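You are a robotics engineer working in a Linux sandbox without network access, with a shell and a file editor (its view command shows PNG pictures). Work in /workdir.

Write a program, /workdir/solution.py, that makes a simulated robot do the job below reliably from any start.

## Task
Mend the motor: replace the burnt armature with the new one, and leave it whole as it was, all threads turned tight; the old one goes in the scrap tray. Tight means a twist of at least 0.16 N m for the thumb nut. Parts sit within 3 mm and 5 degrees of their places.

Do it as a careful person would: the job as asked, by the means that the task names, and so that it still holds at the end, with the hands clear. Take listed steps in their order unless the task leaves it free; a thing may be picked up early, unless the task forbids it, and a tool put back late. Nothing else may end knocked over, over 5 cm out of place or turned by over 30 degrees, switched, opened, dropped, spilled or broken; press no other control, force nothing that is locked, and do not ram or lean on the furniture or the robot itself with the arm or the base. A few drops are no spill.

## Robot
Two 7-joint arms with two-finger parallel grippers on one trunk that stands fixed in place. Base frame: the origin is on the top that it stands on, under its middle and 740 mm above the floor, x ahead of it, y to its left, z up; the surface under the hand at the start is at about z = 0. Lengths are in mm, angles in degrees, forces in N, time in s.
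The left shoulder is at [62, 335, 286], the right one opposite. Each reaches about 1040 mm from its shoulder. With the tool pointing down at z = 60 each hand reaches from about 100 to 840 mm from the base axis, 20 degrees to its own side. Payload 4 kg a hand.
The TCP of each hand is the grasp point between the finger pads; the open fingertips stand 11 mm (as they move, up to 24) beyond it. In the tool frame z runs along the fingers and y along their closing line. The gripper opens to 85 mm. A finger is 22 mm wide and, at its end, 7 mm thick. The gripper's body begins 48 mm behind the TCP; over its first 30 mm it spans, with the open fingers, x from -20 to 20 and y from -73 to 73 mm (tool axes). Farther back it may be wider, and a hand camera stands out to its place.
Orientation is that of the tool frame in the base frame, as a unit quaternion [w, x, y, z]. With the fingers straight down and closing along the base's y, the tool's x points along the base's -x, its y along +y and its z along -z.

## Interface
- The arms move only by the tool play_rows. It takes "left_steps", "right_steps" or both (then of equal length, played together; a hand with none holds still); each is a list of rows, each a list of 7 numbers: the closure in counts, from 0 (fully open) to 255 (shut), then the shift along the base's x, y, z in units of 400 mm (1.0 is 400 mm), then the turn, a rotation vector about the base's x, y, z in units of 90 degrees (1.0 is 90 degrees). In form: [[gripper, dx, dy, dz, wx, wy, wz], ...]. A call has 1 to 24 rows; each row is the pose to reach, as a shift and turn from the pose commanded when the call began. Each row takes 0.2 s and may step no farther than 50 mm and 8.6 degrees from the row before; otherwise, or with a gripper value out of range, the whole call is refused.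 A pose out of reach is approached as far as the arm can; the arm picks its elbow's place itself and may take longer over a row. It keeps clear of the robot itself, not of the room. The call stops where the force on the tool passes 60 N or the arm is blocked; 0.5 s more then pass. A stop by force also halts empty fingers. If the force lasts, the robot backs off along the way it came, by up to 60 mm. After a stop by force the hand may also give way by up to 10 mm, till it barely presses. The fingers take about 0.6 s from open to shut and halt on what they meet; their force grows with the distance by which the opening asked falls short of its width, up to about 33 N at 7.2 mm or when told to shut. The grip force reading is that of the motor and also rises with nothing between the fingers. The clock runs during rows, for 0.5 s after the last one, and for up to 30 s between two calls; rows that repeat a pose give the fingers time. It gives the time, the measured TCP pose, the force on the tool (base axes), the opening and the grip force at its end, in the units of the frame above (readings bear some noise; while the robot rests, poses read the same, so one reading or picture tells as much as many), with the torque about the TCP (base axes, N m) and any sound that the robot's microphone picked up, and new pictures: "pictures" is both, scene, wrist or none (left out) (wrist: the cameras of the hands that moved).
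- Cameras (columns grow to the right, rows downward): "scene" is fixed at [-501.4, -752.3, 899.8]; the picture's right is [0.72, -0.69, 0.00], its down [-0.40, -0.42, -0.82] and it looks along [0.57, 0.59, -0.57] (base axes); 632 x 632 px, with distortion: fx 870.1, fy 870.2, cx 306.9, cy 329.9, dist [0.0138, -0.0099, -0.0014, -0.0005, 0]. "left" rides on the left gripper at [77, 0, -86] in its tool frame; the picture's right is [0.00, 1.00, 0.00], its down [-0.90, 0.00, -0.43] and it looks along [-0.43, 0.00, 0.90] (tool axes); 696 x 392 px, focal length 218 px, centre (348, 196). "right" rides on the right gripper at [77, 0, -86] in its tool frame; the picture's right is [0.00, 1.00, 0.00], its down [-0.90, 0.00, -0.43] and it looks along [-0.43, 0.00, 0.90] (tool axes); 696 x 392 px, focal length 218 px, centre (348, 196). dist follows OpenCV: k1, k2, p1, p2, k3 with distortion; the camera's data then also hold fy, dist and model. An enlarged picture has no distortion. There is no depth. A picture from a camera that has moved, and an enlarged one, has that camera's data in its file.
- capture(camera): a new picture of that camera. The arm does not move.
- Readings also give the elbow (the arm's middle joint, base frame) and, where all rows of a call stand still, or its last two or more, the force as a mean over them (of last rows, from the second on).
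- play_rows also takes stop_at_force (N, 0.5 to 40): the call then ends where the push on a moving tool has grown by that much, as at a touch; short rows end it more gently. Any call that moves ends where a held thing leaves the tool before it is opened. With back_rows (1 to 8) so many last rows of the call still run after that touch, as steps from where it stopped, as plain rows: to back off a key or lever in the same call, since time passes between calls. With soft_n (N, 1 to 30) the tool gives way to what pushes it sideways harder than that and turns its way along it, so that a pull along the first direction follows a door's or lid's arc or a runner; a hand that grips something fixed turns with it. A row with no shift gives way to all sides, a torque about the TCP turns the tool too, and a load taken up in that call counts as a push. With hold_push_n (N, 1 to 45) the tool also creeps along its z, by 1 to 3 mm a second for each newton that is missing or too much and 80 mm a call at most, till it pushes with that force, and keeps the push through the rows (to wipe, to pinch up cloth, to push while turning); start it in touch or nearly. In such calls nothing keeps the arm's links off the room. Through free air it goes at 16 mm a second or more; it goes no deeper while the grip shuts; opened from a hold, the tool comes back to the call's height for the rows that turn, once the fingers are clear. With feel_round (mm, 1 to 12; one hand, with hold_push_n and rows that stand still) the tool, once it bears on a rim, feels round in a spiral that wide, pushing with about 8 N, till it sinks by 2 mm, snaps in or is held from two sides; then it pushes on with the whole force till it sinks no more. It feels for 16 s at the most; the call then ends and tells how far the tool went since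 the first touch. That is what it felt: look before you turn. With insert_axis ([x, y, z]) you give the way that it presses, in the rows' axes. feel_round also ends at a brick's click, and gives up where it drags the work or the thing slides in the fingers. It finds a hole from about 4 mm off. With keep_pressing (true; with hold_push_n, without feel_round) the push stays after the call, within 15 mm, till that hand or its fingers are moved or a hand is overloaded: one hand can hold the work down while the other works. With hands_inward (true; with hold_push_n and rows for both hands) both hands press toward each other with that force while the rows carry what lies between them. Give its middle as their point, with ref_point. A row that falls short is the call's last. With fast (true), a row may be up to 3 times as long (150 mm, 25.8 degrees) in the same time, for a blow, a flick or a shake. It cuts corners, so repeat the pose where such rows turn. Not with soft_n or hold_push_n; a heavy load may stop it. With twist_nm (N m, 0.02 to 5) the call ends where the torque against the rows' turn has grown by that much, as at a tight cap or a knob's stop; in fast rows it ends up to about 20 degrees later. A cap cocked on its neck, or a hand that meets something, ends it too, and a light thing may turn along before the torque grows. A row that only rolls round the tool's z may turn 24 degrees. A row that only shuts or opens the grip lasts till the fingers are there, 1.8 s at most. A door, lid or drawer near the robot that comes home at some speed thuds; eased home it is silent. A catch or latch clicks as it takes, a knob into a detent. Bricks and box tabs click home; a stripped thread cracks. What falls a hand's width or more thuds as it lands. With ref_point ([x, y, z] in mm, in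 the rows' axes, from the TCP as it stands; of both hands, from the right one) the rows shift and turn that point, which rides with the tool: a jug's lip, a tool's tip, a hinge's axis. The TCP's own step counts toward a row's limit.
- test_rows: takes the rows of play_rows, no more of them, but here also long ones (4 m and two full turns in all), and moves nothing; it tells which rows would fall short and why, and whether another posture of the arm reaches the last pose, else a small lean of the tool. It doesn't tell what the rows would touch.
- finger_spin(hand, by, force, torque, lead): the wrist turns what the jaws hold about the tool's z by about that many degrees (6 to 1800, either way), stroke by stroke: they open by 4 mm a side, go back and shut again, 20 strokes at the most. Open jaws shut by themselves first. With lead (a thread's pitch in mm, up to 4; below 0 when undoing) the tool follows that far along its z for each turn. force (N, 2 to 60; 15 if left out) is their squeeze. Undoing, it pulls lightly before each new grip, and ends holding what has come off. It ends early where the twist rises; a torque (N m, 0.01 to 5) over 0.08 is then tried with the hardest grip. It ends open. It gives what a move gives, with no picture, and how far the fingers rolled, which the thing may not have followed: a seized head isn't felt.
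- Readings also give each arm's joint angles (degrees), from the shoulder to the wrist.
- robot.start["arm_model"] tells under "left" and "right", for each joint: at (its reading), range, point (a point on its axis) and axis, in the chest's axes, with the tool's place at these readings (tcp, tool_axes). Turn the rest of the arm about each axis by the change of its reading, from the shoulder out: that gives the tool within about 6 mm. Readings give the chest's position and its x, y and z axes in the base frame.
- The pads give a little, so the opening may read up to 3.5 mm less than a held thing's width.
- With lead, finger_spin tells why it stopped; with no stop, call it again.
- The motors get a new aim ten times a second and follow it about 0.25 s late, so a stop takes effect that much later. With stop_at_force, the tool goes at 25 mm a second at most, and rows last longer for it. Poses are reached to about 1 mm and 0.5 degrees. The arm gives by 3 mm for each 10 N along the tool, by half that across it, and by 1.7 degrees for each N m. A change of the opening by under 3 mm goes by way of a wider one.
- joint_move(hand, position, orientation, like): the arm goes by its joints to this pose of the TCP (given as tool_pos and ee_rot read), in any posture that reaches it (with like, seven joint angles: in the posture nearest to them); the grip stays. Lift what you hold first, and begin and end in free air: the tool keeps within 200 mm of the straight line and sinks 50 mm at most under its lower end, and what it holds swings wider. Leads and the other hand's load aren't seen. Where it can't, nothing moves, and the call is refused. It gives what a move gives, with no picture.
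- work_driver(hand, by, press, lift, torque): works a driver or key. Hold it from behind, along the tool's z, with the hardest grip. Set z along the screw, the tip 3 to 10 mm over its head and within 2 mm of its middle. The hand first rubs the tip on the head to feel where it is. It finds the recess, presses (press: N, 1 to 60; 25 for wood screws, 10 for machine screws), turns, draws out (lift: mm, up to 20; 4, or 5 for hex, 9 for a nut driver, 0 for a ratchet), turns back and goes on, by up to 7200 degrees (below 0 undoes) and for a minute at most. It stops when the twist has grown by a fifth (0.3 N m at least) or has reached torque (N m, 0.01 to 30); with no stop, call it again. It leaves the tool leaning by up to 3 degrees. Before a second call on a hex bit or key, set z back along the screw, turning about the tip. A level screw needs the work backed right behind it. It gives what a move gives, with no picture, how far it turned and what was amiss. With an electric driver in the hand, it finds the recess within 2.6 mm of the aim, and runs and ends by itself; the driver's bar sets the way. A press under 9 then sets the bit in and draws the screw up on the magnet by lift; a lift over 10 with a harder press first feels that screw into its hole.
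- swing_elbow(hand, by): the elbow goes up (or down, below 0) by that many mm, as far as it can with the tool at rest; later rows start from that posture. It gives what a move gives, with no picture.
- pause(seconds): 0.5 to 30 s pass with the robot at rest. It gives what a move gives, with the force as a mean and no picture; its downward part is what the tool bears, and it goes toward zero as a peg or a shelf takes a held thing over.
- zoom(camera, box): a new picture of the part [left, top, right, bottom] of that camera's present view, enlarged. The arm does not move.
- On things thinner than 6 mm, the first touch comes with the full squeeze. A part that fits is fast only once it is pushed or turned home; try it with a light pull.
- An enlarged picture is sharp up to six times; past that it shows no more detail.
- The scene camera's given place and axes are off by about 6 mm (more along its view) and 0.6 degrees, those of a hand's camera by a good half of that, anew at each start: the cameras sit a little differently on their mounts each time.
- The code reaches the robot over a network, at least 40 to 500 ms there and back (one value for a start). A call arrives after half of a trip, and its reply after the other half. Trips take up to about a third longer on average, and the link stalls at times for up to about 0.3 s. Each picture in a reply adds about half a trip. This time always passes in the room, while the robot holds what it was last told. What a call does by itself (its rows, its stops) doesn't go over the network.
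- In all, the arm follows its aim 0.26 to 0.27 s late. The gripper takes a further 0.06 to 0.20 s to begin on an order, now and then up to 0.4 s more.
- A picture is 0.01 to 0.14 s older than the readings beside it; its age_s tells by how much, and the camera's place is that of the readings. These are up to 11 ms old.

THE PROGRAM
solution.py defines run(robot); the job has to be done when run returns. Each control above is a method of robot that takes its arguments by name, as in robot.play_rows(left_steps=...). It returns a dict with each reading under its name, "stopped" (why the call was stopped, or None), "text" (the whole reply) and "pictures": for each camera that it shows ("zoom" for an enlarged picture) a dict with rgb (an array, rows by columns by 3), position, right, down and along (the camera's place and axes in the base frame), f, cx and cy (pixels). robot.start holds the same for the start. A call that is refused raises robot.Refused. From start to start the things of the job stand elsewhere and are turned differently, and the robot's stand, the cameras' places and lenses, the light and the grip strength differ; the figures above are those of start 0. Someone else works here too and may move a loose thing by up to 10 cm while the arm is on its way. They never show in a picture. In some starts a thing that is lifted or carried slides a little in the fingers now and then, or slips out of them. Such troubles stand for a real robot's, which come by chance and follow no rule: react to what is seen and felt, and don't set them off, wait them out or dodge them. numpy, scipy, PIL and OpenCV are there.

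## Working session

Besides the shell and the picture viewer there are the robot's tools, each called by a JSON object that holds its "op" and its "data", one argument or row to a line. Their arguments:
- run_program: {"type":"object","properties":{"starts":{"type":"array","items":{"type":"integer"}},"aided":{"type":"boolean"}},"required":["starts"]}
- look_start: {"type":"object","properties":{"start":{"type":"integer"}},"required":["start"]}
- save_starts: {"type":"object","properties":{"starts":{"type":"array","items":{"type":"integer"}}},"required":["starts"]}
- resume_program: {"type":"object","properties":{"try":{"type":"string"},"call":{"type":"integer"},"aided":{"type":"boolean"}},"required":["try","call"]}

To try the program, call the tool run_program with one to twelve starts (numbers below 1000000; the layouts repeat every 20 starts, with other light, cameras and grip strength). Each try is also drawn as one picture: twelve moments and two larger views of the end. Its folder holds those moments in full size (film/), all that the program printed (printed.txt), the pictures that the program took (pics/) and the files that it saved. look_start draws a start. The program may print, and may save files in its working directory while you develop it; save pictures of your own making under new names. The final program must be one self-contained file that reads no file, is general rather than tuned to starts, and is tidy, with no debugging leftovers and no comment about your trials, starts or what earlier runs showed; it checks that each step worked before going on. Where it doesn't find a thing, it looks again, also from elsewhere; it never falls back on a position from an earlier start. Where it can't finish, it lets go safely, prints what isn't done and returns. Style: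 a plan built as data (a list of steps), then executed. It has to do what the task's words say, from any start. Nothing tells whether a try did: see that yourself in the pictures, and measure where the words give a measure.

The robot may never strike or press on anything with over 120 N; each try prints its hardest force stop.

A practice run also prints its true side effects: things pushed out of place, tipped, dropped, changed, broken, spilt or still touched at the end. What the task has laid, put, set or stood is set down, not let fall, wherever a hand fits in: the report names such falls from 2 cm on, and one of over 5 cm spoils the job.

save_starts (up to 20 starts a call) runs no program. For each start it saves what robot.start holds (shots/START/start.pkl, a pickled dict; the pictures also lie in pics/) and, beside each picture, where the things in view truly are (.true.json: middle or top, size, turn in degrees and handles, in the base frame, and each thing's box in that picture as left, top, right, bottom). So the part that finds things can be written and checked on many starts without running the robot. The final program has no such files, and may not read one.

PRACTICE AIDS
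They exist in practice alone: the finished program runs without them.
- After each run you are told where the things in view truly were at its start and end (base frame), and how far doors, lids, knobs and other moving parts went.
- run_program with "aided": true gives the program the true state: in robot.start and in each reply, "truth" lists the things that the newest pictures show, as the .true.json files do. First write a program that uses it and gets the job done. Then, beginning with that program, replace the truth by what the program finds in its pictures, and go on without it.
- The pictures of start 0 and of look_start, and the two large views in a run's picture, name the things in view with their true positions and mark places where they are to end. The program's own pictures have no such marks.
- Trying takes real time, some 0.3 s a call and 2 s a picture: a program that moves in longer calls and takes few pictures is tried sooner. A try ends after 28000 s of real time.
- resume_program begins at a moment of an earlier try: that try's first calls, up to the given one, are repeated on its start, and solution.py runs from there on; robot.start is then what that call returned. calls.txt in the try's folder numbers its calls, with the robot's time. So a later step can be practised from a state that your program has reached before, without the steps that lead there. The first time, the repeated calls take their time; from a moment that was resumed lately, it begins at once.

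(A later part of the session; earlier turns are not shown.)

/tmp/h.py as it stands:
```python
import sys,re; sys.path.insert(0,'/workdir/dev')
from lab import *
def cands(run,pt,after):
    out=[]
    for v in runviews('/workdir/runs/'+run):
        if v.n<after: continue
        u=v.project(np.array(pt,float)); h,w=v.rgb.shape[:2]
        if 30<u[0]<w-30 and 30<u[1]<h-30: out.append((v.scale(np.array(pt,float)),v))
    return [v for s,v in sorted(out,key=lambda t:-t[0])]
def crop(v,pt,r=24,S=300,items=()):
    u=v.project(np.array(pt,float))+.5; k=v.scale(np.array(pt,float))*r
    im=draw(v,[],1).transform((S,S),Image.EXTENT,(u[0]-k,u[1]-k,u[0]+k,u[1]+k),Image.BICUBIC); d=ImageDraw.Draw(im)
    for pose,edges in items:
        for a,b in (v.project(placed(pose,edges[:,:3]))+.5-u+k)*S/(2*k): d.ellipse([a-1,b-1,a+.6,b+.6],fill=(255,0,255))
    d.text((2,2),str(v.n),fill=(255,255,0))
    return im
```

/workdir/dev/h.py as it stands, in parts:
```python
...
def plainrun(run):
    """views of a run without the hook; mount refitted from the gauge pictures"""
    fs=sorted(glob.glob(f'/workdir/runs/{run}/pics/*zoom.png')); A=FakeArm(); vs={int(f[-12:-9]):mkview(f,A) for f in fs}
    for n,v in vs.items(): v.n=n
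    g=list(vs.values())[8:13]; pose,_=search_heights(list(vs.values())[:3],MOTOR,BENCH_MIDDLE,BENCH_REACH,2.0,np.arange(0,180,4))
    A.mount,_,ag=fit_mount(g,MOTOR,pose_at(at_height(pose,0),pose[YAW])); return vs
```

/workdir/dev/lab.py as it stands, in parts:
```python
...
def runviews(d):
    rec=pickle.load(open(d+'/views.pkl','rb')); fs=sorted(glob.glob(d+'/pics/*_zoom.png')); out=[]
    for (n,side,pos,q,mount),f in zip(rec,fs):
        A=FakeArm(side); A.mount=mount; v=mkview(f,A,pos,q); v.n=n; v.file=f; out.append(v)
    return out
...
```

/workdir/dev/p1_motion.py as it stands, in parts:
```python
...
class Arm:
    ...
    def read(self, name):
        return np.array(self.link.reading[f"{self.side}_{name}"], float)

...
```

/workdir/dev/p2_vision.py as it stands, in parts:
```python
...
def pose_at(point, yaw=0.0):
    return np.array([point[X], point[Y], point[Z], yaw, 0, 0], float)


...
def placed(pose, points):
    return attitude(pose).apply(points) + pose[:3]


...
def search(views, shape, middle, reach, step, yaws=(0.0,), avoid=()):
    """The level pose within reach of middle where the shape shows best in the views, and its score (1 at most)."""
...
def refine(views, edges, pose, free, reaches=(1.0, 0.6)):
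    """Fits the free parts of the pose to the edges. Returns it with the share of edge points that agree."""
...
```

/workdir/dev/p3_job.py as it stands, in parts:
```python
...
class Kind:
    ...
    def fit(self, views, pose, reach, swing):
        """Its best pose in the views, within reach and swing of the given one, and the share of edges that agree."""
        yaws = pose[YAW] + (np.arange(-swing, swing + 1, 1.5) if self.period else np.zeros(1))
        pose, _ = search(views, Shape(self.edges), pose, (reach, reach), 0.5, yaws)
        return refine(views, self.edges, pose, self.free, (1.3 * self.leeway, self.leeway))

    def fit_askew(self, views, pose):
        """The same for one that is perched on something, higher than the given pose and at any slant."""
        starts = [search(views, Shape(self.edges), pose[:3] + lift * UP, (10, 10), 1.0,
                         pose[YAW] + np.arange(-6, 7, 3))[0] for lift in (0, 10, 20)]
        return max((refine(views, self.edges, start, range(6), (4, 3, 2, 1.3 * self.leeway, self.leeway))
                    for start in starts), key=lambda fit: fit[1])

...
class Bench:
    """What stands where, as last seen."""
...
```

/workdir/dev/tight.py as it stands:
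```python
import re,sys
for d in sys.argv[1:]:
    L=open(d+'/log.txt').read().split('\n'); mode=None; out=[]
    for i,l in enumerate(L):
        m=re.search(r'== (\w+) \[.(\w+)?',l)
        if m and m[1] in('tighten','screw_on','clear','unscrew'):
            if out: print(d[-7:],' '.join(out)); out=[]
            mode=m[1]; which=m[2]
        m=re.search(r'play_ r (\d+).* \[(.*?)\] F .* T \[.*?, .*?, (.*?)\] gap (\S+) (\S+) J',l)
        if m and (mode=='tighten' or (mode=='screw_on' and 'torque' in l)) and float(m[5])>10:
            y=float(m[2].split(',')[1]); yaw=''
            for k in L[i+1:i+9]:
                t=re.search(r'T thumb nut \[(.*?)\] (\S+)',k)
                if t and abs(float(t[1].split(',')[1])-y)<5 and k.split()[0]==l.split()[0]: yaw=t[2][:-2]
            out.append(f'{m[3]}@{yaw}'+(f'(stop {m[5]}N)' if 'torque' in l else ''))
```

```bash
cd /workdir && cat > dev/finds.py <<'E'
import sys,re
for d in sys.argv[1:]:
    lev=[];ask=[]
    for l in open(d+'/log.txt'):
        if '== find [' in l: lev=[];ask=[]
        if 'view' in l and '>' not in l: 
            if ask: print('   ',d[-7:],'rejected',lev,ask) if '-v' else 0
            lev=[];ask=[]
        m=re.search(r'> refine \[\[.*\], (\S+)\]',l)
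        if m: lev.append(float(m[1]))
        m=re.search(r'> askew (\w+) (\[.*\]) (\S+)',l)
        if m: p=eval(m[2]); ask.append((float(m[3]),p[2],p[4],p[5]))
        if ' found ' in l: print(d[-7:],l.split('found')[1].strip(),lev,ask); lev=[];ask=[]
E
python3 dev/finds.py runs/042_* | cut -c1-200; python3 dev/tight.py runs/042_*
```

```text
tart100 new armature ARMATURE [123.4, -170.5, 0.0, 0.0, 0.0, 0.0] [0.83, 0.24] [(0.83, 0.6, 0.3, 0.5), (0.28, 14.7, -12.3, 2.2)]
tart100 new armature ARMATURE [123.6, -170.8, 0.0, 0.0, 0.0, 0.0] [0.61, 0.17] [(0.67, -0.1, -0.5, 3.8), (0.2, 33.9, 21.6, 9.2)]
tart100 burnt armature LYING [184.4, 90.6, 4.0, 162.4, 0.0, 0.0] [0.32, 0.73] [(0.49, 29.7, -4.1, 3.0), (0.8, 5.9, -1.4, 11.7)]
tart101 new armature ARMATURE [226.4, -286.8, 0.0, 0.0, 0.0, 0.0] [0.68, 0.19] [(0.69, -0.9, -0.8, 2.0), (0.36, 21.0, -15.9, 32.7)]
    tart101 rejected [0.34] [(0.34, 149.4, 27.0, -32.8)]
    tart101 rejected [0.25, 0.16, 0.26] [(0.28, -13.5, 23.6, -15.3), (0.25, 2.7, 31.1, -32.0)]
    tart101 rejected [0.26, 0.16, 0.26] [(0.31, 7.5, 31.4, -31.3), (0.22, 8.3, 34.4, -29.0)]
    tart101 rejected [0.12, 0.14, 0.29] [(0.17, 5.0, -8.8, 22.7), (0.26, 19.1, 33.3, 28.6)]
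    tart101 rejected [0.12, 0.13, 0.29] [(0.16, 1.4, -7.0, 11.3), (0.24, 19.4, -19.2, -35.3)]
tart101 second nut NUT [334.9, 134.6, 0.0, 0.0, 0.0, 0.0] [0.7, 0.35, 0.39] [(0.75, 1.6, -6.0, -6.2), (0.37, 2.0, 0.8, -7.4)]
tart101 new armature ARMATURE [225.9, -286.9, 0.0, 0.0, 0.0, 0.0] [0.55, 0.22] [(0.61, -0.5, -2.6, 4.0), (0.29, 31.8, -8.5, 37.4)]
tart101 burnt armature LYING [215.1, 65.2, 4.0, 193.4, 0.0, 0.0] [0.3, 0.66] [(0.42, 16.0, -5.6, -23.8), (0.77, 10.9, -5.4, 8.8)]
tart102 new armature ARMATURE [190.2, -197.4, 0.0, 0.0, 0.0, 0.0] [0.88, 0.18] [(0.88, -0.2, 0.0, -0.2), (0.3, 19.8, -14.4, 36.9)]
tart102 new armature ARMATURE [190.6, -197.4, 0.0, 0.0, 0.0, 0.0] [0.87, 0.22] [(0.88, -0.5, -0.1, -0.1), (0.26, 17.0, -11.6, 29.3)]
tart102 burnt armature LYING [286.8, 189.9, 4.0, 357.2, 0.0, 0.0] [0.38, 0.79] [(0.32, 45.5, 1.5, -6.5), (0.79, 10.5, -3.6, -2.2)]
tart104 new armature ARMATURE [111.2, -174.5, 0.0, 0.0, 0.0, 0.0] [0.6, 0.22] [(0.78, -1.2, -0.5, -1.2), (0.25, -10.1, 1.2, -17.8)]
    tart104 rejected [0.23] [(0.3, 148.1, -0.9, 3.3)]
tart104 first nut NUT_FLIPPED [386.4, -71.5, 0.0, 0.0, 0.0, 0.0] [0.49, 0.64, 0.48] [(0.7, -5.2, -1.1, 8.8), (0.71, -3.4, -0.1, -0.2)]
tart104 new armature ARMATURE [111.3, -173.7, 0.0, 0.0, 0.0, 0.0] [0.56, 0.23] [(0.56, -1.0, -0.4, -2.9), (0.29, 44.5, -18.5, 39.9)]
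tart104 burnt armature LYING [293.2, 180.0, 4.0, 49.4, 0.0, 0.0] [0.32, 0.72] [(0.31, 7.2, 5.2, 4.4), (0.71, 4.4, -1.8, -14.3)]
tart104 first nut NUT_ON_RIM [340.7, -6.5, 0.0, 446.8, 0.0, 0.0] [0.34, 0.35, 0.64] [(0.43, 9.2, -38.7, 5.6), (0.5, 3.6, -28.1, 5.9)]
tart104 first nut NUT [341.7, -1.8, 0.0, 93.6, 0.0, 0.0] [0.57, 0.27, 0.35] [(0.6, 0.3, 2.1, 5.2), (0.32, 4.9, -3.4, -1.8)]
tart105 new armature ARMATURE [190.7, -180.4, 0.0, 0.0, 0.0, 0.0] [0.86, 0.22] [(0.89, -0.9, 0.4, -0.1), (0.29, 6.8, -10.9, 19.2)]
tart105 new armature ARMATURE [190.9, -180.4, 0.0, 0.0, 0.0, 0.0] [0.77, 0.2] [(0.92, -1.4, 0.2, -0.0), (0.28, 7.1, -6.5, 14.2)]
tart105 burnt armature LYING [222.5, 234.0, 4.0, 183.7, 0.0, 0.0] [0.36, 0.81] [(0.46, 26.6, 4.2, -23.2), (0.84, 9.8, -4.2, 1.1)]
tart100 0.0@153 -0.02@-87 0.03@-87 -0.04@33 0.02@33 0.02@153 0.02@153 -0.04@-87 0.01@-87 0.02@33 -0.01@33 0.01@153 0.01@153 0.0@-87 -0.01@-87 -0.01@33 -0.01@33 -0.03@153 0.03@153 -0.12@138(stop 32.5N) -0.02@139 0.25@135 0.29@131
tart100 -0.02@35 0.03@154 -0.01@154 0.05@-86 0.05@-86 0.01@34 -0.01@34 0.03@154 0.02@153 0.0@-86 0.01@-86 0.04@33 0.02@33 -0.01@153 -0.03@152 0.04@-88 0.03@-89 0.08@31 0.03@31 -0.11@24(stop 32.2N) 0.04@24 0.18@20 0.21@16 0.31@13
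tart101 0.0@156 -0.01@-84 -0.01@-84 0.01@36 0.0@36 -0.01@156 -0.01@156 -0.01@-84 -0.01@-84 0.01@36 0.01@36 0.02@155 0.01@155 0.03@-85 -0.01@-84 0.03@36 0.02@35 0.05@155 -0.02@155 -0.04@143(stop 35.3N) -0.05@143 0.17@139 0.21@136 0.27@132 0.25@132
tart101 -0.03@-9 0.02@111 0.01@111 0.06@-129 -0.01@-129 0.01@-10 0.0@-10 0.07@110 0.0@110 0.01@-130 0.03@-130 0.04@-10 0.0@-10 0.03@109 -0.06@109 -0.03@-130 0.03@-130 0.08@-10 -0.01@-10 -0.13@-22(stop 36.0N) -0.02@-22 0.16@-25 0.1@-25 0.15@-25 0.18@-26 0.27@-29 0.3@-31
tart102 -0.01@22 0.08@142 0.05@142 0.0@-98 -0.02@-99 -0.02@21 0.0@21 -0.04@141 0.05@141 -0.01@-99 0.0@-99 -0.02@21 0.03@21 -0.05@141 -0.01@141 -0.04@-99 -0.03@-99 0.03@21 -0.02@21 -0.15@9(stop 29.3N) -0.02@9 0.13@9 0.11@9 0.09@8 0.14@7 0.25@4 0.23@2 0.3@-1
tart102 0.02@29 0.02@149 0.03@148 0.0@-92 0.05@-92 0.01@27 0.03@27 0.02@147 -0.01@146 0.03@-94 0.01@-94 0.04@26 0.04@26 -0.03@145 0.02@145 0.07@-95 0.01@-94 0.04@25 0.04@25 -0.16@11(stop 30.0N) -0.04@12 0.17@12 -0.03@11 0.09@11 0.2@11 0.2@9 0.27@6 0.34@4
tart104 -0.01@67 -0.02@-173 0.04@-173 -0.02@-53 0.0@-53 0.04@67 -0.02@67 -0.02@-173 0.0@-174 -0.03@-54 0.02@-54 -0.03@66 0.0@66 0.03@-175 0.02@-174 0.04@-54 0.02@-55 0.08@65 0.01@65 -0.12@56(stop 42.8N) -0.08@56 0.24@53 0.26@48
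tart104 0.03@23 0.03@143 0.02@143 0.03@-97 0.02@-96 0.01@24 0.01@24 0.0@143 0.0@144 -0.04@-96 0.02@-96 -0.04@24 -0.01@24 0.02@144 0.03@144 0.0@-96 0.03@-96 0.04@24 -0.04@24 -0.11@10(stop 43.0N) -0.02@10 0.18@7 0.22@3 0.19@2 0.11@2 0.09@2 0.2@2 0.23@0 0.28@-3
tart105 0.01@30 0.0@149 0.02@148 -0.01@-92 0.03@-92 -0.02@26 0.03@26 0.01@145 0.0@145 0.01@-96 0.05@-96 0.0@24 0.02@24 -0.01@144 0.04@143 0.04@-97 -0.02@-97 0.04@22 0.07@22 -0.24@12(stop 37.0N) 0.02@13 0.06@13 0.11@13 0.22@12 0.3@9
tart105 0.01@25 -0.06@145 0.0@145 0.02@-94 0.03@-94 -0.03@26 0.03@26 0.05@145 0.05@145 0.01@-95 0.03@-95 -0.05@25 0.02@25 -0.01@145 0.0@145 -0.03@-95 0.07@-95 0.06@25 0.05@24 -0.13@10(stop 37.3N) -0.07@10 0.22@8 0.1@8 0.1@7 0.07@7 0.15@7 0.25@5 0.33@2
```

```bash
cd /workdir && cat > /tmp/a.py <<'E'
exec(open('/workdir/dev/h.py').read())
KN={v:k for k,v in globals().items() if isinstance(v,Kind)}
def ag(k,V,p): return round(float(np.mean([refine([v],k.edges,p,(X,Y),(1.6*k.leeway,k.leeway))[1] for v in V])),2)
def show(tag,V,kinds,p):
    fits=[(*k.fit(V,p,12,k.period/2),k) for k in kinds]
    per=[(*k.fit_askew(V,q),k) for q,_,k in fits[:2]]
    print(tag,[(round(a,2),ag(k,V,q)) for q,a,k in fits],'|',[(round(a,2),ag(k,V,q),round(float((placed(q,k.edges[:,:3])-k.edges[:,:3])[:,Z].max()-p[Z]))) for q,a,k in per])
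B=Bench()
for d in sorted(glob.glob('/workdir/runs/042_*')):
    vs={v.n:v for v in runviews(d)}; L=open(d+'/log.txt').read()
    for m in re.finditer(r'(\d+)\s+\S+\s+found (\w+ \w+) (\w+) (\[.*\])',L):
        n=int(m[1]); ns=[k for k in vs if k<=n][-2:]; part=[p for p in B.parts if p.name==m[2]][0]
        show(d[-3:]+' '+m[3],[vs[k] for k in ns],part.kinds,np.array(eval(m[4])))
vs=plainrun('041_start105')
for a,b in ((289,291),(301,304),(315,317)): show('perched',[vs[a],vs[b]],B.bracket.kinds,pose_at([266,-60,0],43))
E
python3 /tmp/a.py
```

```text
100 ARMATURE [(0.81, 0.89), (0.19, 0.22)] | [(0.84, 0.88, 1), (0.32, 0.27, 32)]
100 ARMATURE [(0.62, 0.88), (0.19, 0.22)] | [(0.65, 0.72, 0), (0.29, 0.25, 29)]
100 LYING [(0.33, 0.33), (0.75, 0.65)] | [(0.45, 0.42, 27), (0.81, 0.82, 6)]
101 ARMATURE [(0.7, 0.87), (0.19, 0.18)] | [(0.71, 0.84, -1), (0.3, 0.32, 55)]
101 NUT [(0.72, 0.87), (0.34, 0.37), (0.38, 0.4)] | [(0.74, 0.88, 3), (0.36, 0.36, 4)]
101 ARMATURE [(0.56, 0.86), (0.19, 0.21)] | [(0.58, 0.69, 0), (0.2, 0.12, 5)]
101 LYING [(0.28, 0.35), (0.66, 0.66)] | [(0.41, 0.38, 3), (0.78, 0.78, 12)]
102 ARMATURE [(0.88, 0.89), (0.21, 0.22)] | [(0.88, 0.88, 0), (0.26, 0.27, 35)]
102 ARMATURE [(0.87, 0.88), (0.2, 0.2)] | [(0.87, 0.88, 0), (0.26, 0.25, 20)]
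102 LYING [(0.33, 0.37), (0.78, 0.78)] | [(0.33, 0.33, 36), (0.79, 0.78, 10)]
104 ARMATURE [(0.61, 0.89), (0.2, 0.23)] | [(0.75, 0.9, -1), (0.22, 0.22, 24)]
104 NUT_FLIPPED [(0.49, 0.71), (0.64, 0.93), (0.49, 0.59)] | [(0.66, 0.69, -3), (0.71, 0.71, -3)]
104 ARMATURE [(0.56, 0.9), (0.18, 0.22)] | [(0.57, 0.77, -1), (0.3, 0.28, 23)]
104 LYING [(0.33, 0.38), (0.67, 0.66)] | [(0.38, 0.35, 47), (0.7, 0.72, 6)]
104 NUT_ON_RIM [(0.32, 0.35), (0.38, 0.4), (0.66, 0.76)] | [(0.49, 0.45, 16), (0.47, 0.43, 9)]
104 NUT [(0.58, 0.95), (0.28, 0.37), (0.35, 0.3)] | [(0.61, 0.95, 2), (0.38, 0.35, 23)]
105 ARMATURE [(0.85, 0.87), (0.2, 0.21)] | [(0.89, 0.9, -1), (0.28, 0.25, 1)]
105 ARMATURE [(0.78, 0.91), (0.2, 0.22)] | [(0.92, 0.93, -1), (0.29, 0.29, 30)]
105 LYING [(0.44, 0.4), (0.82, 0.82)] | [(0.47, 0.47, 45), (0.85, 0.86, 9)]
perched [(0.61, 0.77), (0.63, 0.68), (0.34, 0.37), (0.3, 0.38)] | [(0.86, 0.95, 9), (0.79, 0.87, 5)]
perched [(0.54, 0.77), (0.59, 0.68), (0.39, 0.4), (0.31, 0.39)] | [(0.8, 0.97, 10), (0.74, 0.87, 6)]
perched [(0.59, 0.77), (0.6, 0.66), (0.29, 0.33), (0.3, 0.35)] | [(0.93, 0.96, 10), (0.84, 0.86, 6)]
```

```bash
cd /workdir; ls; ls dev; wc -l dev/p*.py; cat dev/build.sh
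```

```text
__pycache__
dev
pics
runs
shots
solution.py
start0
base.py
build.sh
ed.py
finds.py
h.py
hook.py
lab.py
mont.py
p1_motion.py
p2_vision.py
p3_027.py
p3_036.py
p3_job.py
p3_old.py
s.sh
show.sh
slides.py
sol_016.py
sol_017.py
sol_041.py
t_carry.py
t_drop.py
t_rel.py
t_res.py
t_roll.py
t_roll2.py
t_slip.py
t_stand.py
t_swing.py
tight.py
   284 dev/p1_motion.py
   239 dev/p2_vision.py
   732 dev/p3_027.py
   775 dev/p3_036.py
   842 dev/p3_job.py
   565 dev/p3_old.py
  3437 total
#!/bin/bash
cd /workdir && cat dev/p1_motion.py dev/p2_vision.py dev/p3_job.py "$@" > solution.py && python3 -m py_compile solution.py && wc -l solution.py
```

```bash
cd /workdir; cat dev/p1_motion.py dev/p2_vision.py
```

```text
"""Mend the motor: swap the burnt armature for the new one and close the motor up again.

Lengths are in mm, angles in degrees, forces in N, twists in N m, all in the base frame.
"""
from dataclasses import dataclass, field
from functools import partial
from itertools import product
from typing import Callable

import cv2
import numpy as np
from scipy.ndimage import distance_transform_edt
from scipy.optimize import least_squares
from scipy.spatial import KDTree
from scipy.spatial.transform import Rotation

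X, Y, Z, YAW, PITCH, ROLL = range(6)
UP = np.array([0.0, 0.0, 1.0])


class Setback(Exception):
    """A step did not work; the step may be begun again."""


def wrap(angle, period=360.0):
    """The smallest turn that does the same as angle to a thing that looks the same after each period."""
    return (angle + period / 2) % period - period / 2


def bearing(vector):
    return float(np.degrees(np.arctan2(vector[1], vector[0])))


def level(angle):
    """The level unit vector with this bearing."""
    return np.array([np.cos(np.radians(angle)), np.sin(np.radians(angle)), 0.0])


def at_height(point, z):
    return np.array([point[0], point[1], z], float)


def apart(a, b):
    """The level distance between two points."""
    return float(np.hypot(a[0] - b[0], a[1] - b[1]))


def turned(angle):
    return Rotation.from_euler("z", angle, degrees=True)


def tool_turn(heading, lean=0.0):
    """The tool pointing down with its camera toward heading, the fingers leaning that way by lean."""
    cos, sin = np.cos(np.radians(lean)), np.sin(np.radians(lean))
    x, z = cos * level(heading) + sin * UP, sin * level(heading) - cos * UP
    return Rotation.from_matrix(np.column_stack([x, np.cross(z, x), z]))


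def in_camera(points, tcp, tool_axes, mount):
    """The points in the axes (right, down, along) of a camera; mount is its place and rotation vector on the tool."""
    return ((points - tcp) @ tool_axes - mount[:3]) @ Rotation.from_rotvec(mount[3:], degrees=True).as_matrix()


# ---------------------------------------------------------------------------------------------
# The arms
# ---------------------------------------------------------------------------------------------

UPPER_ARM, FOREARM, WRIST_TO_TCP = 420.8, 314.3, 309.5
FULL_GAP = 85.0
BEND_RANGE = 110.0      # how far the wrist is bent
ROLL_RANGE = 140.0      # how far the last joint is used, either way
ROLL_STEP = 12.0        # per row; the last joint does this alone, faster rolls swing the elbow
HIGH = 380.0            # a TCP height above everything on the bench
PARKED_JOINTS = [-10.0, 13.0, 0.0, 78.0, 0.0, 89.0, 0.0]


class Link:
    """The robot with its newest readings."""

    def __init__(self, robot):
        self.robot = robot
        self.reading = robot.start

    def call(self, control, **arguments):
        reply = getattr(self.robot, control)(**arguments)
        if "left_tool_pos" in reply:
            self.reading = reply
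        return reply


class Arm:
    """One arm, moved by absolute poses. aim and aim_turn follow the pose that is commanded."""

    def __init__(self, link, side):
        self.link, self.side = link, side
        self.sign = 1.0 if side == "right" else -1.0
        points = np.array(link.robot.start["arm_model"][side]["point"], float)
        self.shoulder = at_height(points[0], points[1][2]) + link.reading["chest position"]
        self.opening = self.gap
        self.aim, self.aim_turn = self.pos, self.turn
        self.camera = link.robot.start["pictures"][side]
        axes = Rotation.from_matrix(np.transpose([self.camera[name] for name in ("right", "down", "along")]))
        self.mount = np.append(self.turn.inv().apply(self.camera["position"] - self.pos),
                               (self.turn.inv() * axes).as_rotvec(degrees=True))

    def read(self, name):
        return np.array(self.link.reading[f"{self.side}_{name}"], float)

    @property
    def pos(self):
        return self.read("tool_pos")

    @property
    def turn(self):
        return Rotation.from_quat(self.read("ee_rot")[[1, 2, 3, 0]])

    @property
    def gap(self):
        return float(self.read("finger_gap"))

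    @property
    def force(self):
        mean = f"{self.side}_mean force" in self.link.reading
        return self.read("mean force" if mean else "contact_force")

    @property
    def heading(self):
        return bearing(self.aim_turn.apply([0, 1, 0])) + 90.0

    def azimuth(self, point):
        return bearing(np.subtract(point[:2], self.shoulder[:2]))

    def roll(self, point, heading):
        """About how far the last joint is from its middle in this pose."""
        return wrap(heading - self.azimuth(point))

    def toward(self, point, nearest, farthest, z):
        """The place at height z over point, or as near to that as these distances from the shoulder allow."""
        out = np.clip(apart(point, self.shoulder), nearest, farthest)
        return at_height(self.shoulder + out * level(self.azimuth(point)), z)

    def reaches(self, point, heading, lean=0.0):
        """Whether a pose is within the range of the joints, with the elbow up and the wrist clear of both shoulders."""
        fingers = tool_turn(heading, lean).apply([0, 0, 1])
        wrist = point - WRIST_TO_TCP * fingers
        span = np.linalg.norm(wrist - self.shoulder)
        if not 268 < span < 712 or apart(wrist, self.shoulder) < 190 or apart(wrist, self.shoulder * [1, -1, 1]) < 150:
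            return False
        slope = (np.arcsin((wrist - self.shoulder)[Z] / span)
                 - np.arccos((span ** 2 + FOREARM ** 2 - UPPER_ARM ** 2) / (2 * span * FOREARM)))
        forearm = np.cos(slope) * level(self.azimuth(wrist)) + np.sin(slope) * UP
        return np.degrees(np.arccos(forearm @ fingers)) < BEND_RANGE and abs(self.roll(wrist, heading)) <= ROLL_RANGE

    def play(self, poses, **options):
        """Plays (opening, position, turn) rows. Returns why they were stopped, or None."""
        for first in range(0, len(poses), 24):
            part = poses[first:first + 24]
            rows, before = [], np.zeros(3)
            for opening, point, turn in part:
                swing = (turn * self.aim_turn.inv()).as_rotvec(degrees=True)
                if np.linalg.norm(swing - before) > 180:
                    swing *= 1 - 360 / np.linalg.norm(swing)
                before = swing
                rows.append([float(np.clip(255 * (1 - opening / FULL_GAP), 0, 255)),
                             *((point - self.aim) / 400).tolist(), *(swing / 90).tolist()])
            reply = self.link.call("play_rows", **{f"{self.side}_steps": rows}, **options)
            self.opening, end, end_turn = part[-1]
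            stopped = reply["stopped"]
            fell_short = "out of reach" in reply["text"] and np.linalg.norm(self.pos - end) > 3
            if stopped and "on the row's line" in stopped:
                way = (end - self.aim) / max(np.linalg.norm(end - self.aim), 1e-9)
                self.aim = self.aim + way * (way @ (self.pos - self.aim))
                if (end_turn * self.aim_turn.inv()).magnitude() > 1e-3:
                    self.aim_turn = self.turn
            elif stopped or fell_short or "hold_push_n" in options:
                self.aim, self.aim_turn = self.pos, self.turn
            else:
                self.aim, self.aim_turn = end, end_turn
            if stopped and "left the tool" in stopped:
                raise Setback(f"what the {self.side} hand held has slipped out")
            if fell_short and not stopped:
                raise Setback(f"the {self.side} arm fell short of its aim")
            if stopped:
                return stopped
        return None

    def line(self, point, step=25.0, turn=None, **options):
        """A straight move, in rows of at most step."""
        point, start, start_turn = np.asarray(point, float), self.aim, self.aim_turn
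        swing = np.zeros(3) if turn is None else (turn * start_turn.inv()).as_rotvec()
        count = max(np.linalg.norm(point - start) / step, np.degrees(np.linalg.norm(swing)) / 6, 1)
        shares = np.linspace(0, 1, int(np.ceil(count)) + 1)[1:]
        return self.play([(self.opening, start + (point - start) * share,
                           Rotation.from_rotvec(swing * share) * start_turn) for share in shares], **options)

    def go(self, point, step=25.0, turn=None):
        """A straight move through free air."""
        if self.line(point, step, turn):
            raise Setback(f"the {self.side} hand met something on its way")

    def feel(self, z, force, step=1.5):
        """Goes straight up or down to z, or till it touches something. Tells whether it did."""
        return bool(self.line(at_height(self.aim, z), step, stop_at_force=force))

    def rise(self, z, step=25.0):
        if self.aim[Z] < z:
            self.go(at_height(self.aim, z), step)

    def travel(self, point, heading, lean=0.0, step=40.0):
        """Swings round the shoulder to a pose, with a soft start and end."""
        def polar(where, way, tilt):
            return np.array([self.azimuth(where), apart(where, self.shoulder), where[Z], self.roll(where, way), tilt])

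        def pose(values):
            azimuth, radius, z, roll, tilt = values
            return self.opening, at_height(self.shoulder + radius * level(azimuth), z), tool_turn(azimuth + roll, tilt)

        tilt_now = np.degrees(np.arcsin(self.aim_turn.apply([1, 0, 0])[2]))
        start, end = polar(self.aim, self.heading, tilt_now), polar(point, heading, lean)
        change = end - start
        length = np.linalg.norm([np.radians(change[0]) * max(start[1], end[1]), change[1], change[2]])
        angle = np.hypot(change[0] + change[3], change[4])
        count = int(np.ceil(1.3 * max(length / step, angle / 7.5, 1)))
        speeds = np.minimum(1, np.minimum(np.arange(count) + 0.5, count - 0.5 - np.arange(count)) / (0.2 * count))
        poses = [pose(start + change * share) for share in np.cumsum(speeds) / speeds.sum()]
        if self.play(poses):
            raise Setback(f"the {self.side} hand met something on its way")
        self.trim()

    def withdraw(self, length):
        """Draws a leaning hand back along its fingers, then up, and sets it upright."""
        self.go(self.aim - self.aim_turn.apply([0, 0, length]), 10)
        self.rise(220)
        self.travel(self.toward(self.aim, 260, 520, 260), self.heading)

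    def trim(self):
        """The joints stick a little, so no one reading gives the commanded pose: leans toward each."""
        self.aim = self.aim + 0.35 * (self.pos - self.aim)
        self.aim_turn = Rotation.from_rotvec(0.35 * (self.turn * self.aim_turn.inv()).as_rotvec()) * self.aim_turn

    def align(self, point, within=0.45):
        """Brings the measured TCP over point. The joints stick, so small errors are taken by halves."""
        for _ in range(5):
            miss = apart(self.pos, point)
            if miss < within:
                break
            self.go(self.aim + at_height(point - self.pos, 0) * max(0.5, 1 - 0.5 / miss), 5)
        self.aim = at_height(self.pos, self.aim[Z])

    def grip(self, opening):
        self.play([(opening, self.aim, self.aim_turn)])

    def rolling(self, opening, roll, lift=0.0):
        """The rows that turn the last joint to roll on the spot, rising by lift meanwhile."""
        start = self.roll(self.aim, self.heading)
        shares = np.linspace(0, 1, int(np.ceil(abs(roll - start) / ROLL_STEP)) + 1)[1:]
        return [(opening, self.aim + lift * share * UP, turned((roll - start) * share) * self.aim_turn)
                for share in shares]

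    def look(self, point, radius):
        """An enlarged picture of what lies within radius of point."""
        local = in_camera(point, self.pos, self.turn.as_matrix(), self.mount)
        size = np.array(self.camera["rgb"].shape[1::-1])
        middle = self.camera["f"] * local[:2] / local[Z] + [self.camera["cx"], self.camera["cy"]]
        half = max(self.camera["f"] * radius * np.linalg.norm(local) / local[Z] ** 2, 25)
        middle = np.clip(middle, 10, size - 10)
        box = np.append(np.maximum(middle - half, 0), np.minimum(middle + half, size))
        reply = self.link.call("zoom", camera=self.side, box=[int(edge) for edge in box])
        return View(reply["pictures"]["zoom"], self)

    def park(self):
        """Draws the hand up and takes it aside by the joints, which sets the elbow upright again."""
        azimuth = -10.0 * self.sign
        point = at_height(self.shoulder + 410 * level(azimuth), HIGH)
        if np.linalg.norm(self.pos - point) < 10:
            return
        self.rise(260, 40)
        self.travel(self.toward(self.aim, 260, 480, HIGH), self.heading)
        try:
            self.link.call("joint_move", hand=self.side, position=point.tolist(), like=PARKED_JOINTS,
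                           orientation=tool_turn(azimuth).as_quat()[[3, 0, 1, 2]].tolist())
            self.aim, self.aim_turn = self.pos, self.turn
        except self.link.robot.Refused:
            self.travel(point, azimuth)


# ---------------------------------------------------------------------------------------------
# Seeing. A pose is [x, y, z, yaw, pitch, roll] of a thing's foot.
# ---------------------------------------------------------------------------------------------

MOUNT_STIFFNESS = np.array([0.4, 0.4, 0.4, 6, 6, 6])     # how far the given place of a camera is trusted


def pose_at(point, yaw=0.0):
    return np.array([point[X], point[Y], point[Z], yaw, 0, 0], float)


def attitude(pose):
    return Rotation.from_euler("ZYX", pose[YAW:], degrees=True)


def placed(pose, points):
    return attitude(pose).apply(points) + pose[:3]


def circle(radius, z, x=0.0, y=0.0, count=32, arc=(0, 360)):
    """Edge points, each with its direction: rows of [x, y, z, dx, dy, dz]."""
    angles = np.linspace(*arc, 2 * count + 1)[1::2]
    return np.array([[*(radius * level(angle) + [x, y, z]), *level(angle + 90)] for angle in angles])


def segment(start, end, count):
    way = np.subtract(end, start) / np.linalg.norm(np.subtract(end, start))
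    return np.array([[*point, *way] for point in np.linspace(start, end, count)])


def hoop(radius, x, z):
    """The top of a circle round a level axis that runs along x at height z."""
    return circle(radius, x, z, count=10, arc=(-70, 70))[:, [2, 1, 0, 5, 4, 3]]


def rectangle(length, width, z, spacing=4):
    x, y = length / 2, width / 2
    return np.vstack([mirrored(segment((2 - x, y, z), (x - 2, y, z), length // spacing), Y),
                      mirrored(segment((x, 2 - y, z), (x, y - 2, z), width // spacing + 2), X)])


def mirrored(edges, axis):
    flip = np.ones(6)
    flip[[axis, axis + 3]] = -1
    return np.vstack([edges, edges * flip])


def shifted(edges, by):
    return edges + [*by, 0, 0, 0]


def grid(middle, reach, step, z):
    """Level points round middle, as an array of x by y by 3."""
    xs, ys = (middle[k] + step * np.arange(-int(reach[k] / step), int(reach[k] / step) + 1) for k in (X, Y))
    return np.stack(np.broadcast_arrays(xs[:, None], ys[None, :], float(z)), axis=2)


class View:
    """An enlarged picture of a hand's camera (these have no distortion), placed by the tool's reading."""

    def __init__(self, picture, arm):
        self.arm, self.tcp, self.tool_axes = arm, arm.pos, arm.turn.as_matrix()
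        self.focal, self.middle = picture["f"], np.array([picture["cx"], picture["cy"]]) - 0.5
        self.rgb = cv2.GaussianBlur(picture["rgb"].astype(np.float32), (0, 0), 0.8)

    def project(self, points, mount=None):
        local = in_camera(points, self.tcp, self.tool_axes, self.arm.mount if mount is None else mount)
        return self.middle + self.focal * local[..., :2] / np.maximum(local[..., 2:], 1.0)

    def scale(self, point):
        """Pixels to a millimetre there."""
        return self.focal / max(in_camera(point, self.tcp, self.tool_axes, self.arm.mount)[Z], 1.0)

    def colours(self, points, grain=0.0):
        """The colours at an array of points, averaged over about grain mm; nan outside the picture."""
        blur = 0.4 * grain * self.scale(points.reshape(-1, 3).mean(axis=0))
        return sample(cv2.GaussianBlur(self.rgb, (0, 0), min(blur, 8)) if blur > 0.5 else self.rgb,
                      self.project(points))

    def tints(self, points, grain):
        """How much redder, brighter and bluer the points look than most of the picture, which is the mat."""
        ratios = np.log((self.colours(points, grain) + 4) / (np.median(self.rgb[::4, ::4], axis=(0, 1)) + 4))
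        red, green, blue = np.moveaxis(ratios, -1, 0)
        return red - green, green, blue - green

    def shows_mat(self, points):
        redder, brighter, bluer = self.tints(points, 3.0)
        return (redder < 0.17) & (redder + bluer < 0.14) & (bluer > -0.25) & (brighter < 0.5) & (brighter > -1.2)

    def edge_field(self, points, step):
        """On a level grid: how surely there is an edge, as a complex number with twice its bearing."""
        rgb = self.colours(points, step)
        along_x, along_y = (cv2.Sobel(rgb, cv2.CV_32F, k, 1 - k, scale=1 / 8) for k in (0, 1))
        slope = along_x + 1j * along_y
        weight = 1 / ((np.abs(slope) ** 2).sum(axis=2) + (4 + 2 * step) ** 2)
        return (weight * (slope ** 2).sum(axis=2)).astype(np.complex64)

    def match_edges(self, pose, edges, reach):
        """For each edge point: the strongest edge within reach across it, its normal and its weight."""
        points, ways = placed(pose, edges[:, :3]), attitude(pose).apply(edges[:, 3:])
        pixels = self.project(points)
        along = self.project(points + 0.1 * ways) - pixels
        normals = along[:, ::-1] * [-1, 1] / np.linalg.norm(along, axis=1, keepdims=True)
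        scale = self.scale(points.mean(axis=0))
        span = int(4 * max(reach * scale, 2.0)) + 3
        offsets = np.arange(-span, span + 1) / 4
        profiles = sample(self.rgb, pixels[:, None] + offsets[None, :, None] * normals[:, None])
        slopes = np.nan_to_num(np.linalg.norm(profiles[:, 6:] - profiles[:, :-6], axis=2)) / 1.5
        best = slopes.argmax(axis=1)
        inside = (best > 0) & (best < slopes.shape[1] - 1) & ~np.isnan(profiles).any(axis=(1, 2))
        weights = inside * np.clip((slopes.max(axis=1) - 2) / 8, 0, 1)
        return pixels + offsets[3 + best, None] * normals, normals / scale, weights

    def misses(self, pose, edges, match, mount=None):
        """How far the edge points lie beside their matches, in mm."""
        targets, normals, _ = match
        return ((self.project(placed(pose, edges[:, :3]), mount) - targets) * normals).sum(axis=1)


def sample(image, pixels):
    return cv2.remap(image, pixels.astype(np.float32), None, cv2.INTER_LINEAR,
                     borderMode=cv2.BORDER_CONSTANT, borderValue=[np.nan] * 3)


# Tints: each tells how surely the points show it, from 0 to 1.

def red(view, points, step):
    return np.clip((view.tints(points, step)[0] - 0.1) / 0.2, 0, 1)


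def golden(view, points, step):
    """Brass or bright copper."""
    redder, _, bluer = view.tints(points, step)
    return np.clip((redder / 4 - bluer - 0.12) / 0.15, 0, 1)


def dull(view, points, step):
    return 1 - golden(view, points, step)


def steely(view, points, step):
    return ~view.shows_mat(points) * np.clip((0.4 - view.tints(points, step)[0]) / 0.1, 0, 1)


@dataclass
class Shape:
    """How a thing looks in its own frame: its edges, and spots that have a tint."""
    edges: np.ndarray
    spots: np.ndarray = None
    tint: Callable = red


def search(views, shape, middle, reach, step, yaws=(0.0,), avoid=()):
    """The level pose within reach of middle where the shape shows best in the views, and its score (1 at most)."""
    edges, spots = shape.edges, np.empty((0, 6)) if shape.spots is None else shape.spots
    margin = int(np.linalg.norm(np.vstack([edges, spots])[:, :2], axis=1).max() / step) + 2
    places = grid(middle, reach, step, middle[Z])
    rows, columns = places.shape[:2]

    def layer(field, z):
        """A field at this height, as a mean over the views that show each place."""
        wide = np.array([rows // 2 + margin + 0.5, columns // 2 + margin + 0.5]) * step
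        values = np.array([field(view, grid(middle, wide, step, middle[Z] + z), step) for view in views])
        counts = np.maximum((~np.isnan(values)).sum(axis=0), min(len(views), 2))
        return np.nansum(values, axis=0) / counts.astype(np.float32)

    def mean_over(points, yaw, fields, factors):
        cells = np.rint(turned(yaw).apply(points[:, :3])[:, :2] / step).astype(int) + margin
        return sum((fields[z][i:i + rows, j:j + columns] * factor).real
                   for (i, j), z, factor in zip(cells, points[:, Z].round(), factors)) / len(points)

    edge_layers = {z: layer(View.edge_field, z) for z in set(edges[:, Z].round())}
    tint_layers = {z: layer(shape.tint, z) for z in set(spots[:, Z].round())}
    best = (None, -np.inf)
    for yaw in yaws:
        ways = turned(yaw).apply(edges[:, 3:])
        score = mean_over(edges, yaw, edge_layers, ((ways[:, Y] + 1j * ways[:, X]) ** 2).astype(np.complex64))
        if len(spots):
            score *= mean_over(spots, yaw, tint_layers, np.ones(len(spots), np.float32))
        for point in avoid:
            score[np.linalg.norm(places[..., :2] - point[:2], axis=2) < 15] = -1
        peak = np.unravel_index(score.argmax(), score.shape)
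        if score[peak] > best[1]:
            best = (pose_at(places[peak], yaw), float(score[peak]))
    return best


def search_heights(views, shape, middle, reach, step, yaws):
    """The same for cameras that are not gauged yet, which misjudge heights."""
    return max((search(views, shape, middle[:3] + lift * UP, reach, step, yaws) for lift in (-10, -5, 0, 5, 10)),
               key=lambda found: found[1])


def refine(views, edges, pose, free, reaches=(1.0, 0.6)):
    """Fits the free parts of the pose to the edges. Returns it with the share of edge points that agree."""
    free = list(free)

    def with_values(values):
        trial = pose.copy()
        trial[free] = values
        return trial

    for reach in reaches:
        matches = [view.match_edges(pose, edges, reach) for view in views]
        start = pose[free]
        fit = least_squares(lambda values: np.concatenate(
            [view.misses(with_values(values), edges, match) * match[2] for view, match in zip(views, matches)]
            + [0.02 * (values - start)]), start, loss="cauchy", f_scale=reach / 3)
        pose = with_values(fit.x)
    agree = [(np.abs(view.misses(pose, edges, match)) < reaches[-1] / 2) & (match[2] > 0.2)
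             for view, match in zip(views, matches)]
    return pose, float(np.mean(agree))


def fit_mount(views, shape, pose):
    """Finds how a camera sits on its hand, and the level pose of a thing that all its views show.

    Returns the mount, the pose and the share of edge points that agree.
    """
    given, edges = views[0].arm.mount, shape.edges
    matches = []
    for view in views:
        seen, _ = search_heights([view], shape, pose, (16, 16), 0.7, pose[YAW] + np.arange(-6, 7, 2))
        seen, _ = refine([view], edges, seen, (X, Y, Z, YAW), (2.0, 1.2, 0.8))
        matches.append(view.match_edges(seen, edges, 0.6))
    weights = np.concatenate([match[2] for match in matches])

    def level_pose(values):
        return pose_at([values[6], values[7], pose[Z]], values[8])

    def misses(values):
        return np.concatenate([view.misses(level_pose(values), edges, match, values[:6])
                               for view, match in zip(views, matches)])

    values = least_squares(lambda trial: np.append(weights * misses(trial), MOUNT_STIFFNESS * (trial[:6] - given)),
                           np.append(given, pose[[X, Y, YAW]])).x
    return values[:6], level_pose(values), float(np.mean((np.abs(misses(values)) < 0.6) & (weights > 0.2)))
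```

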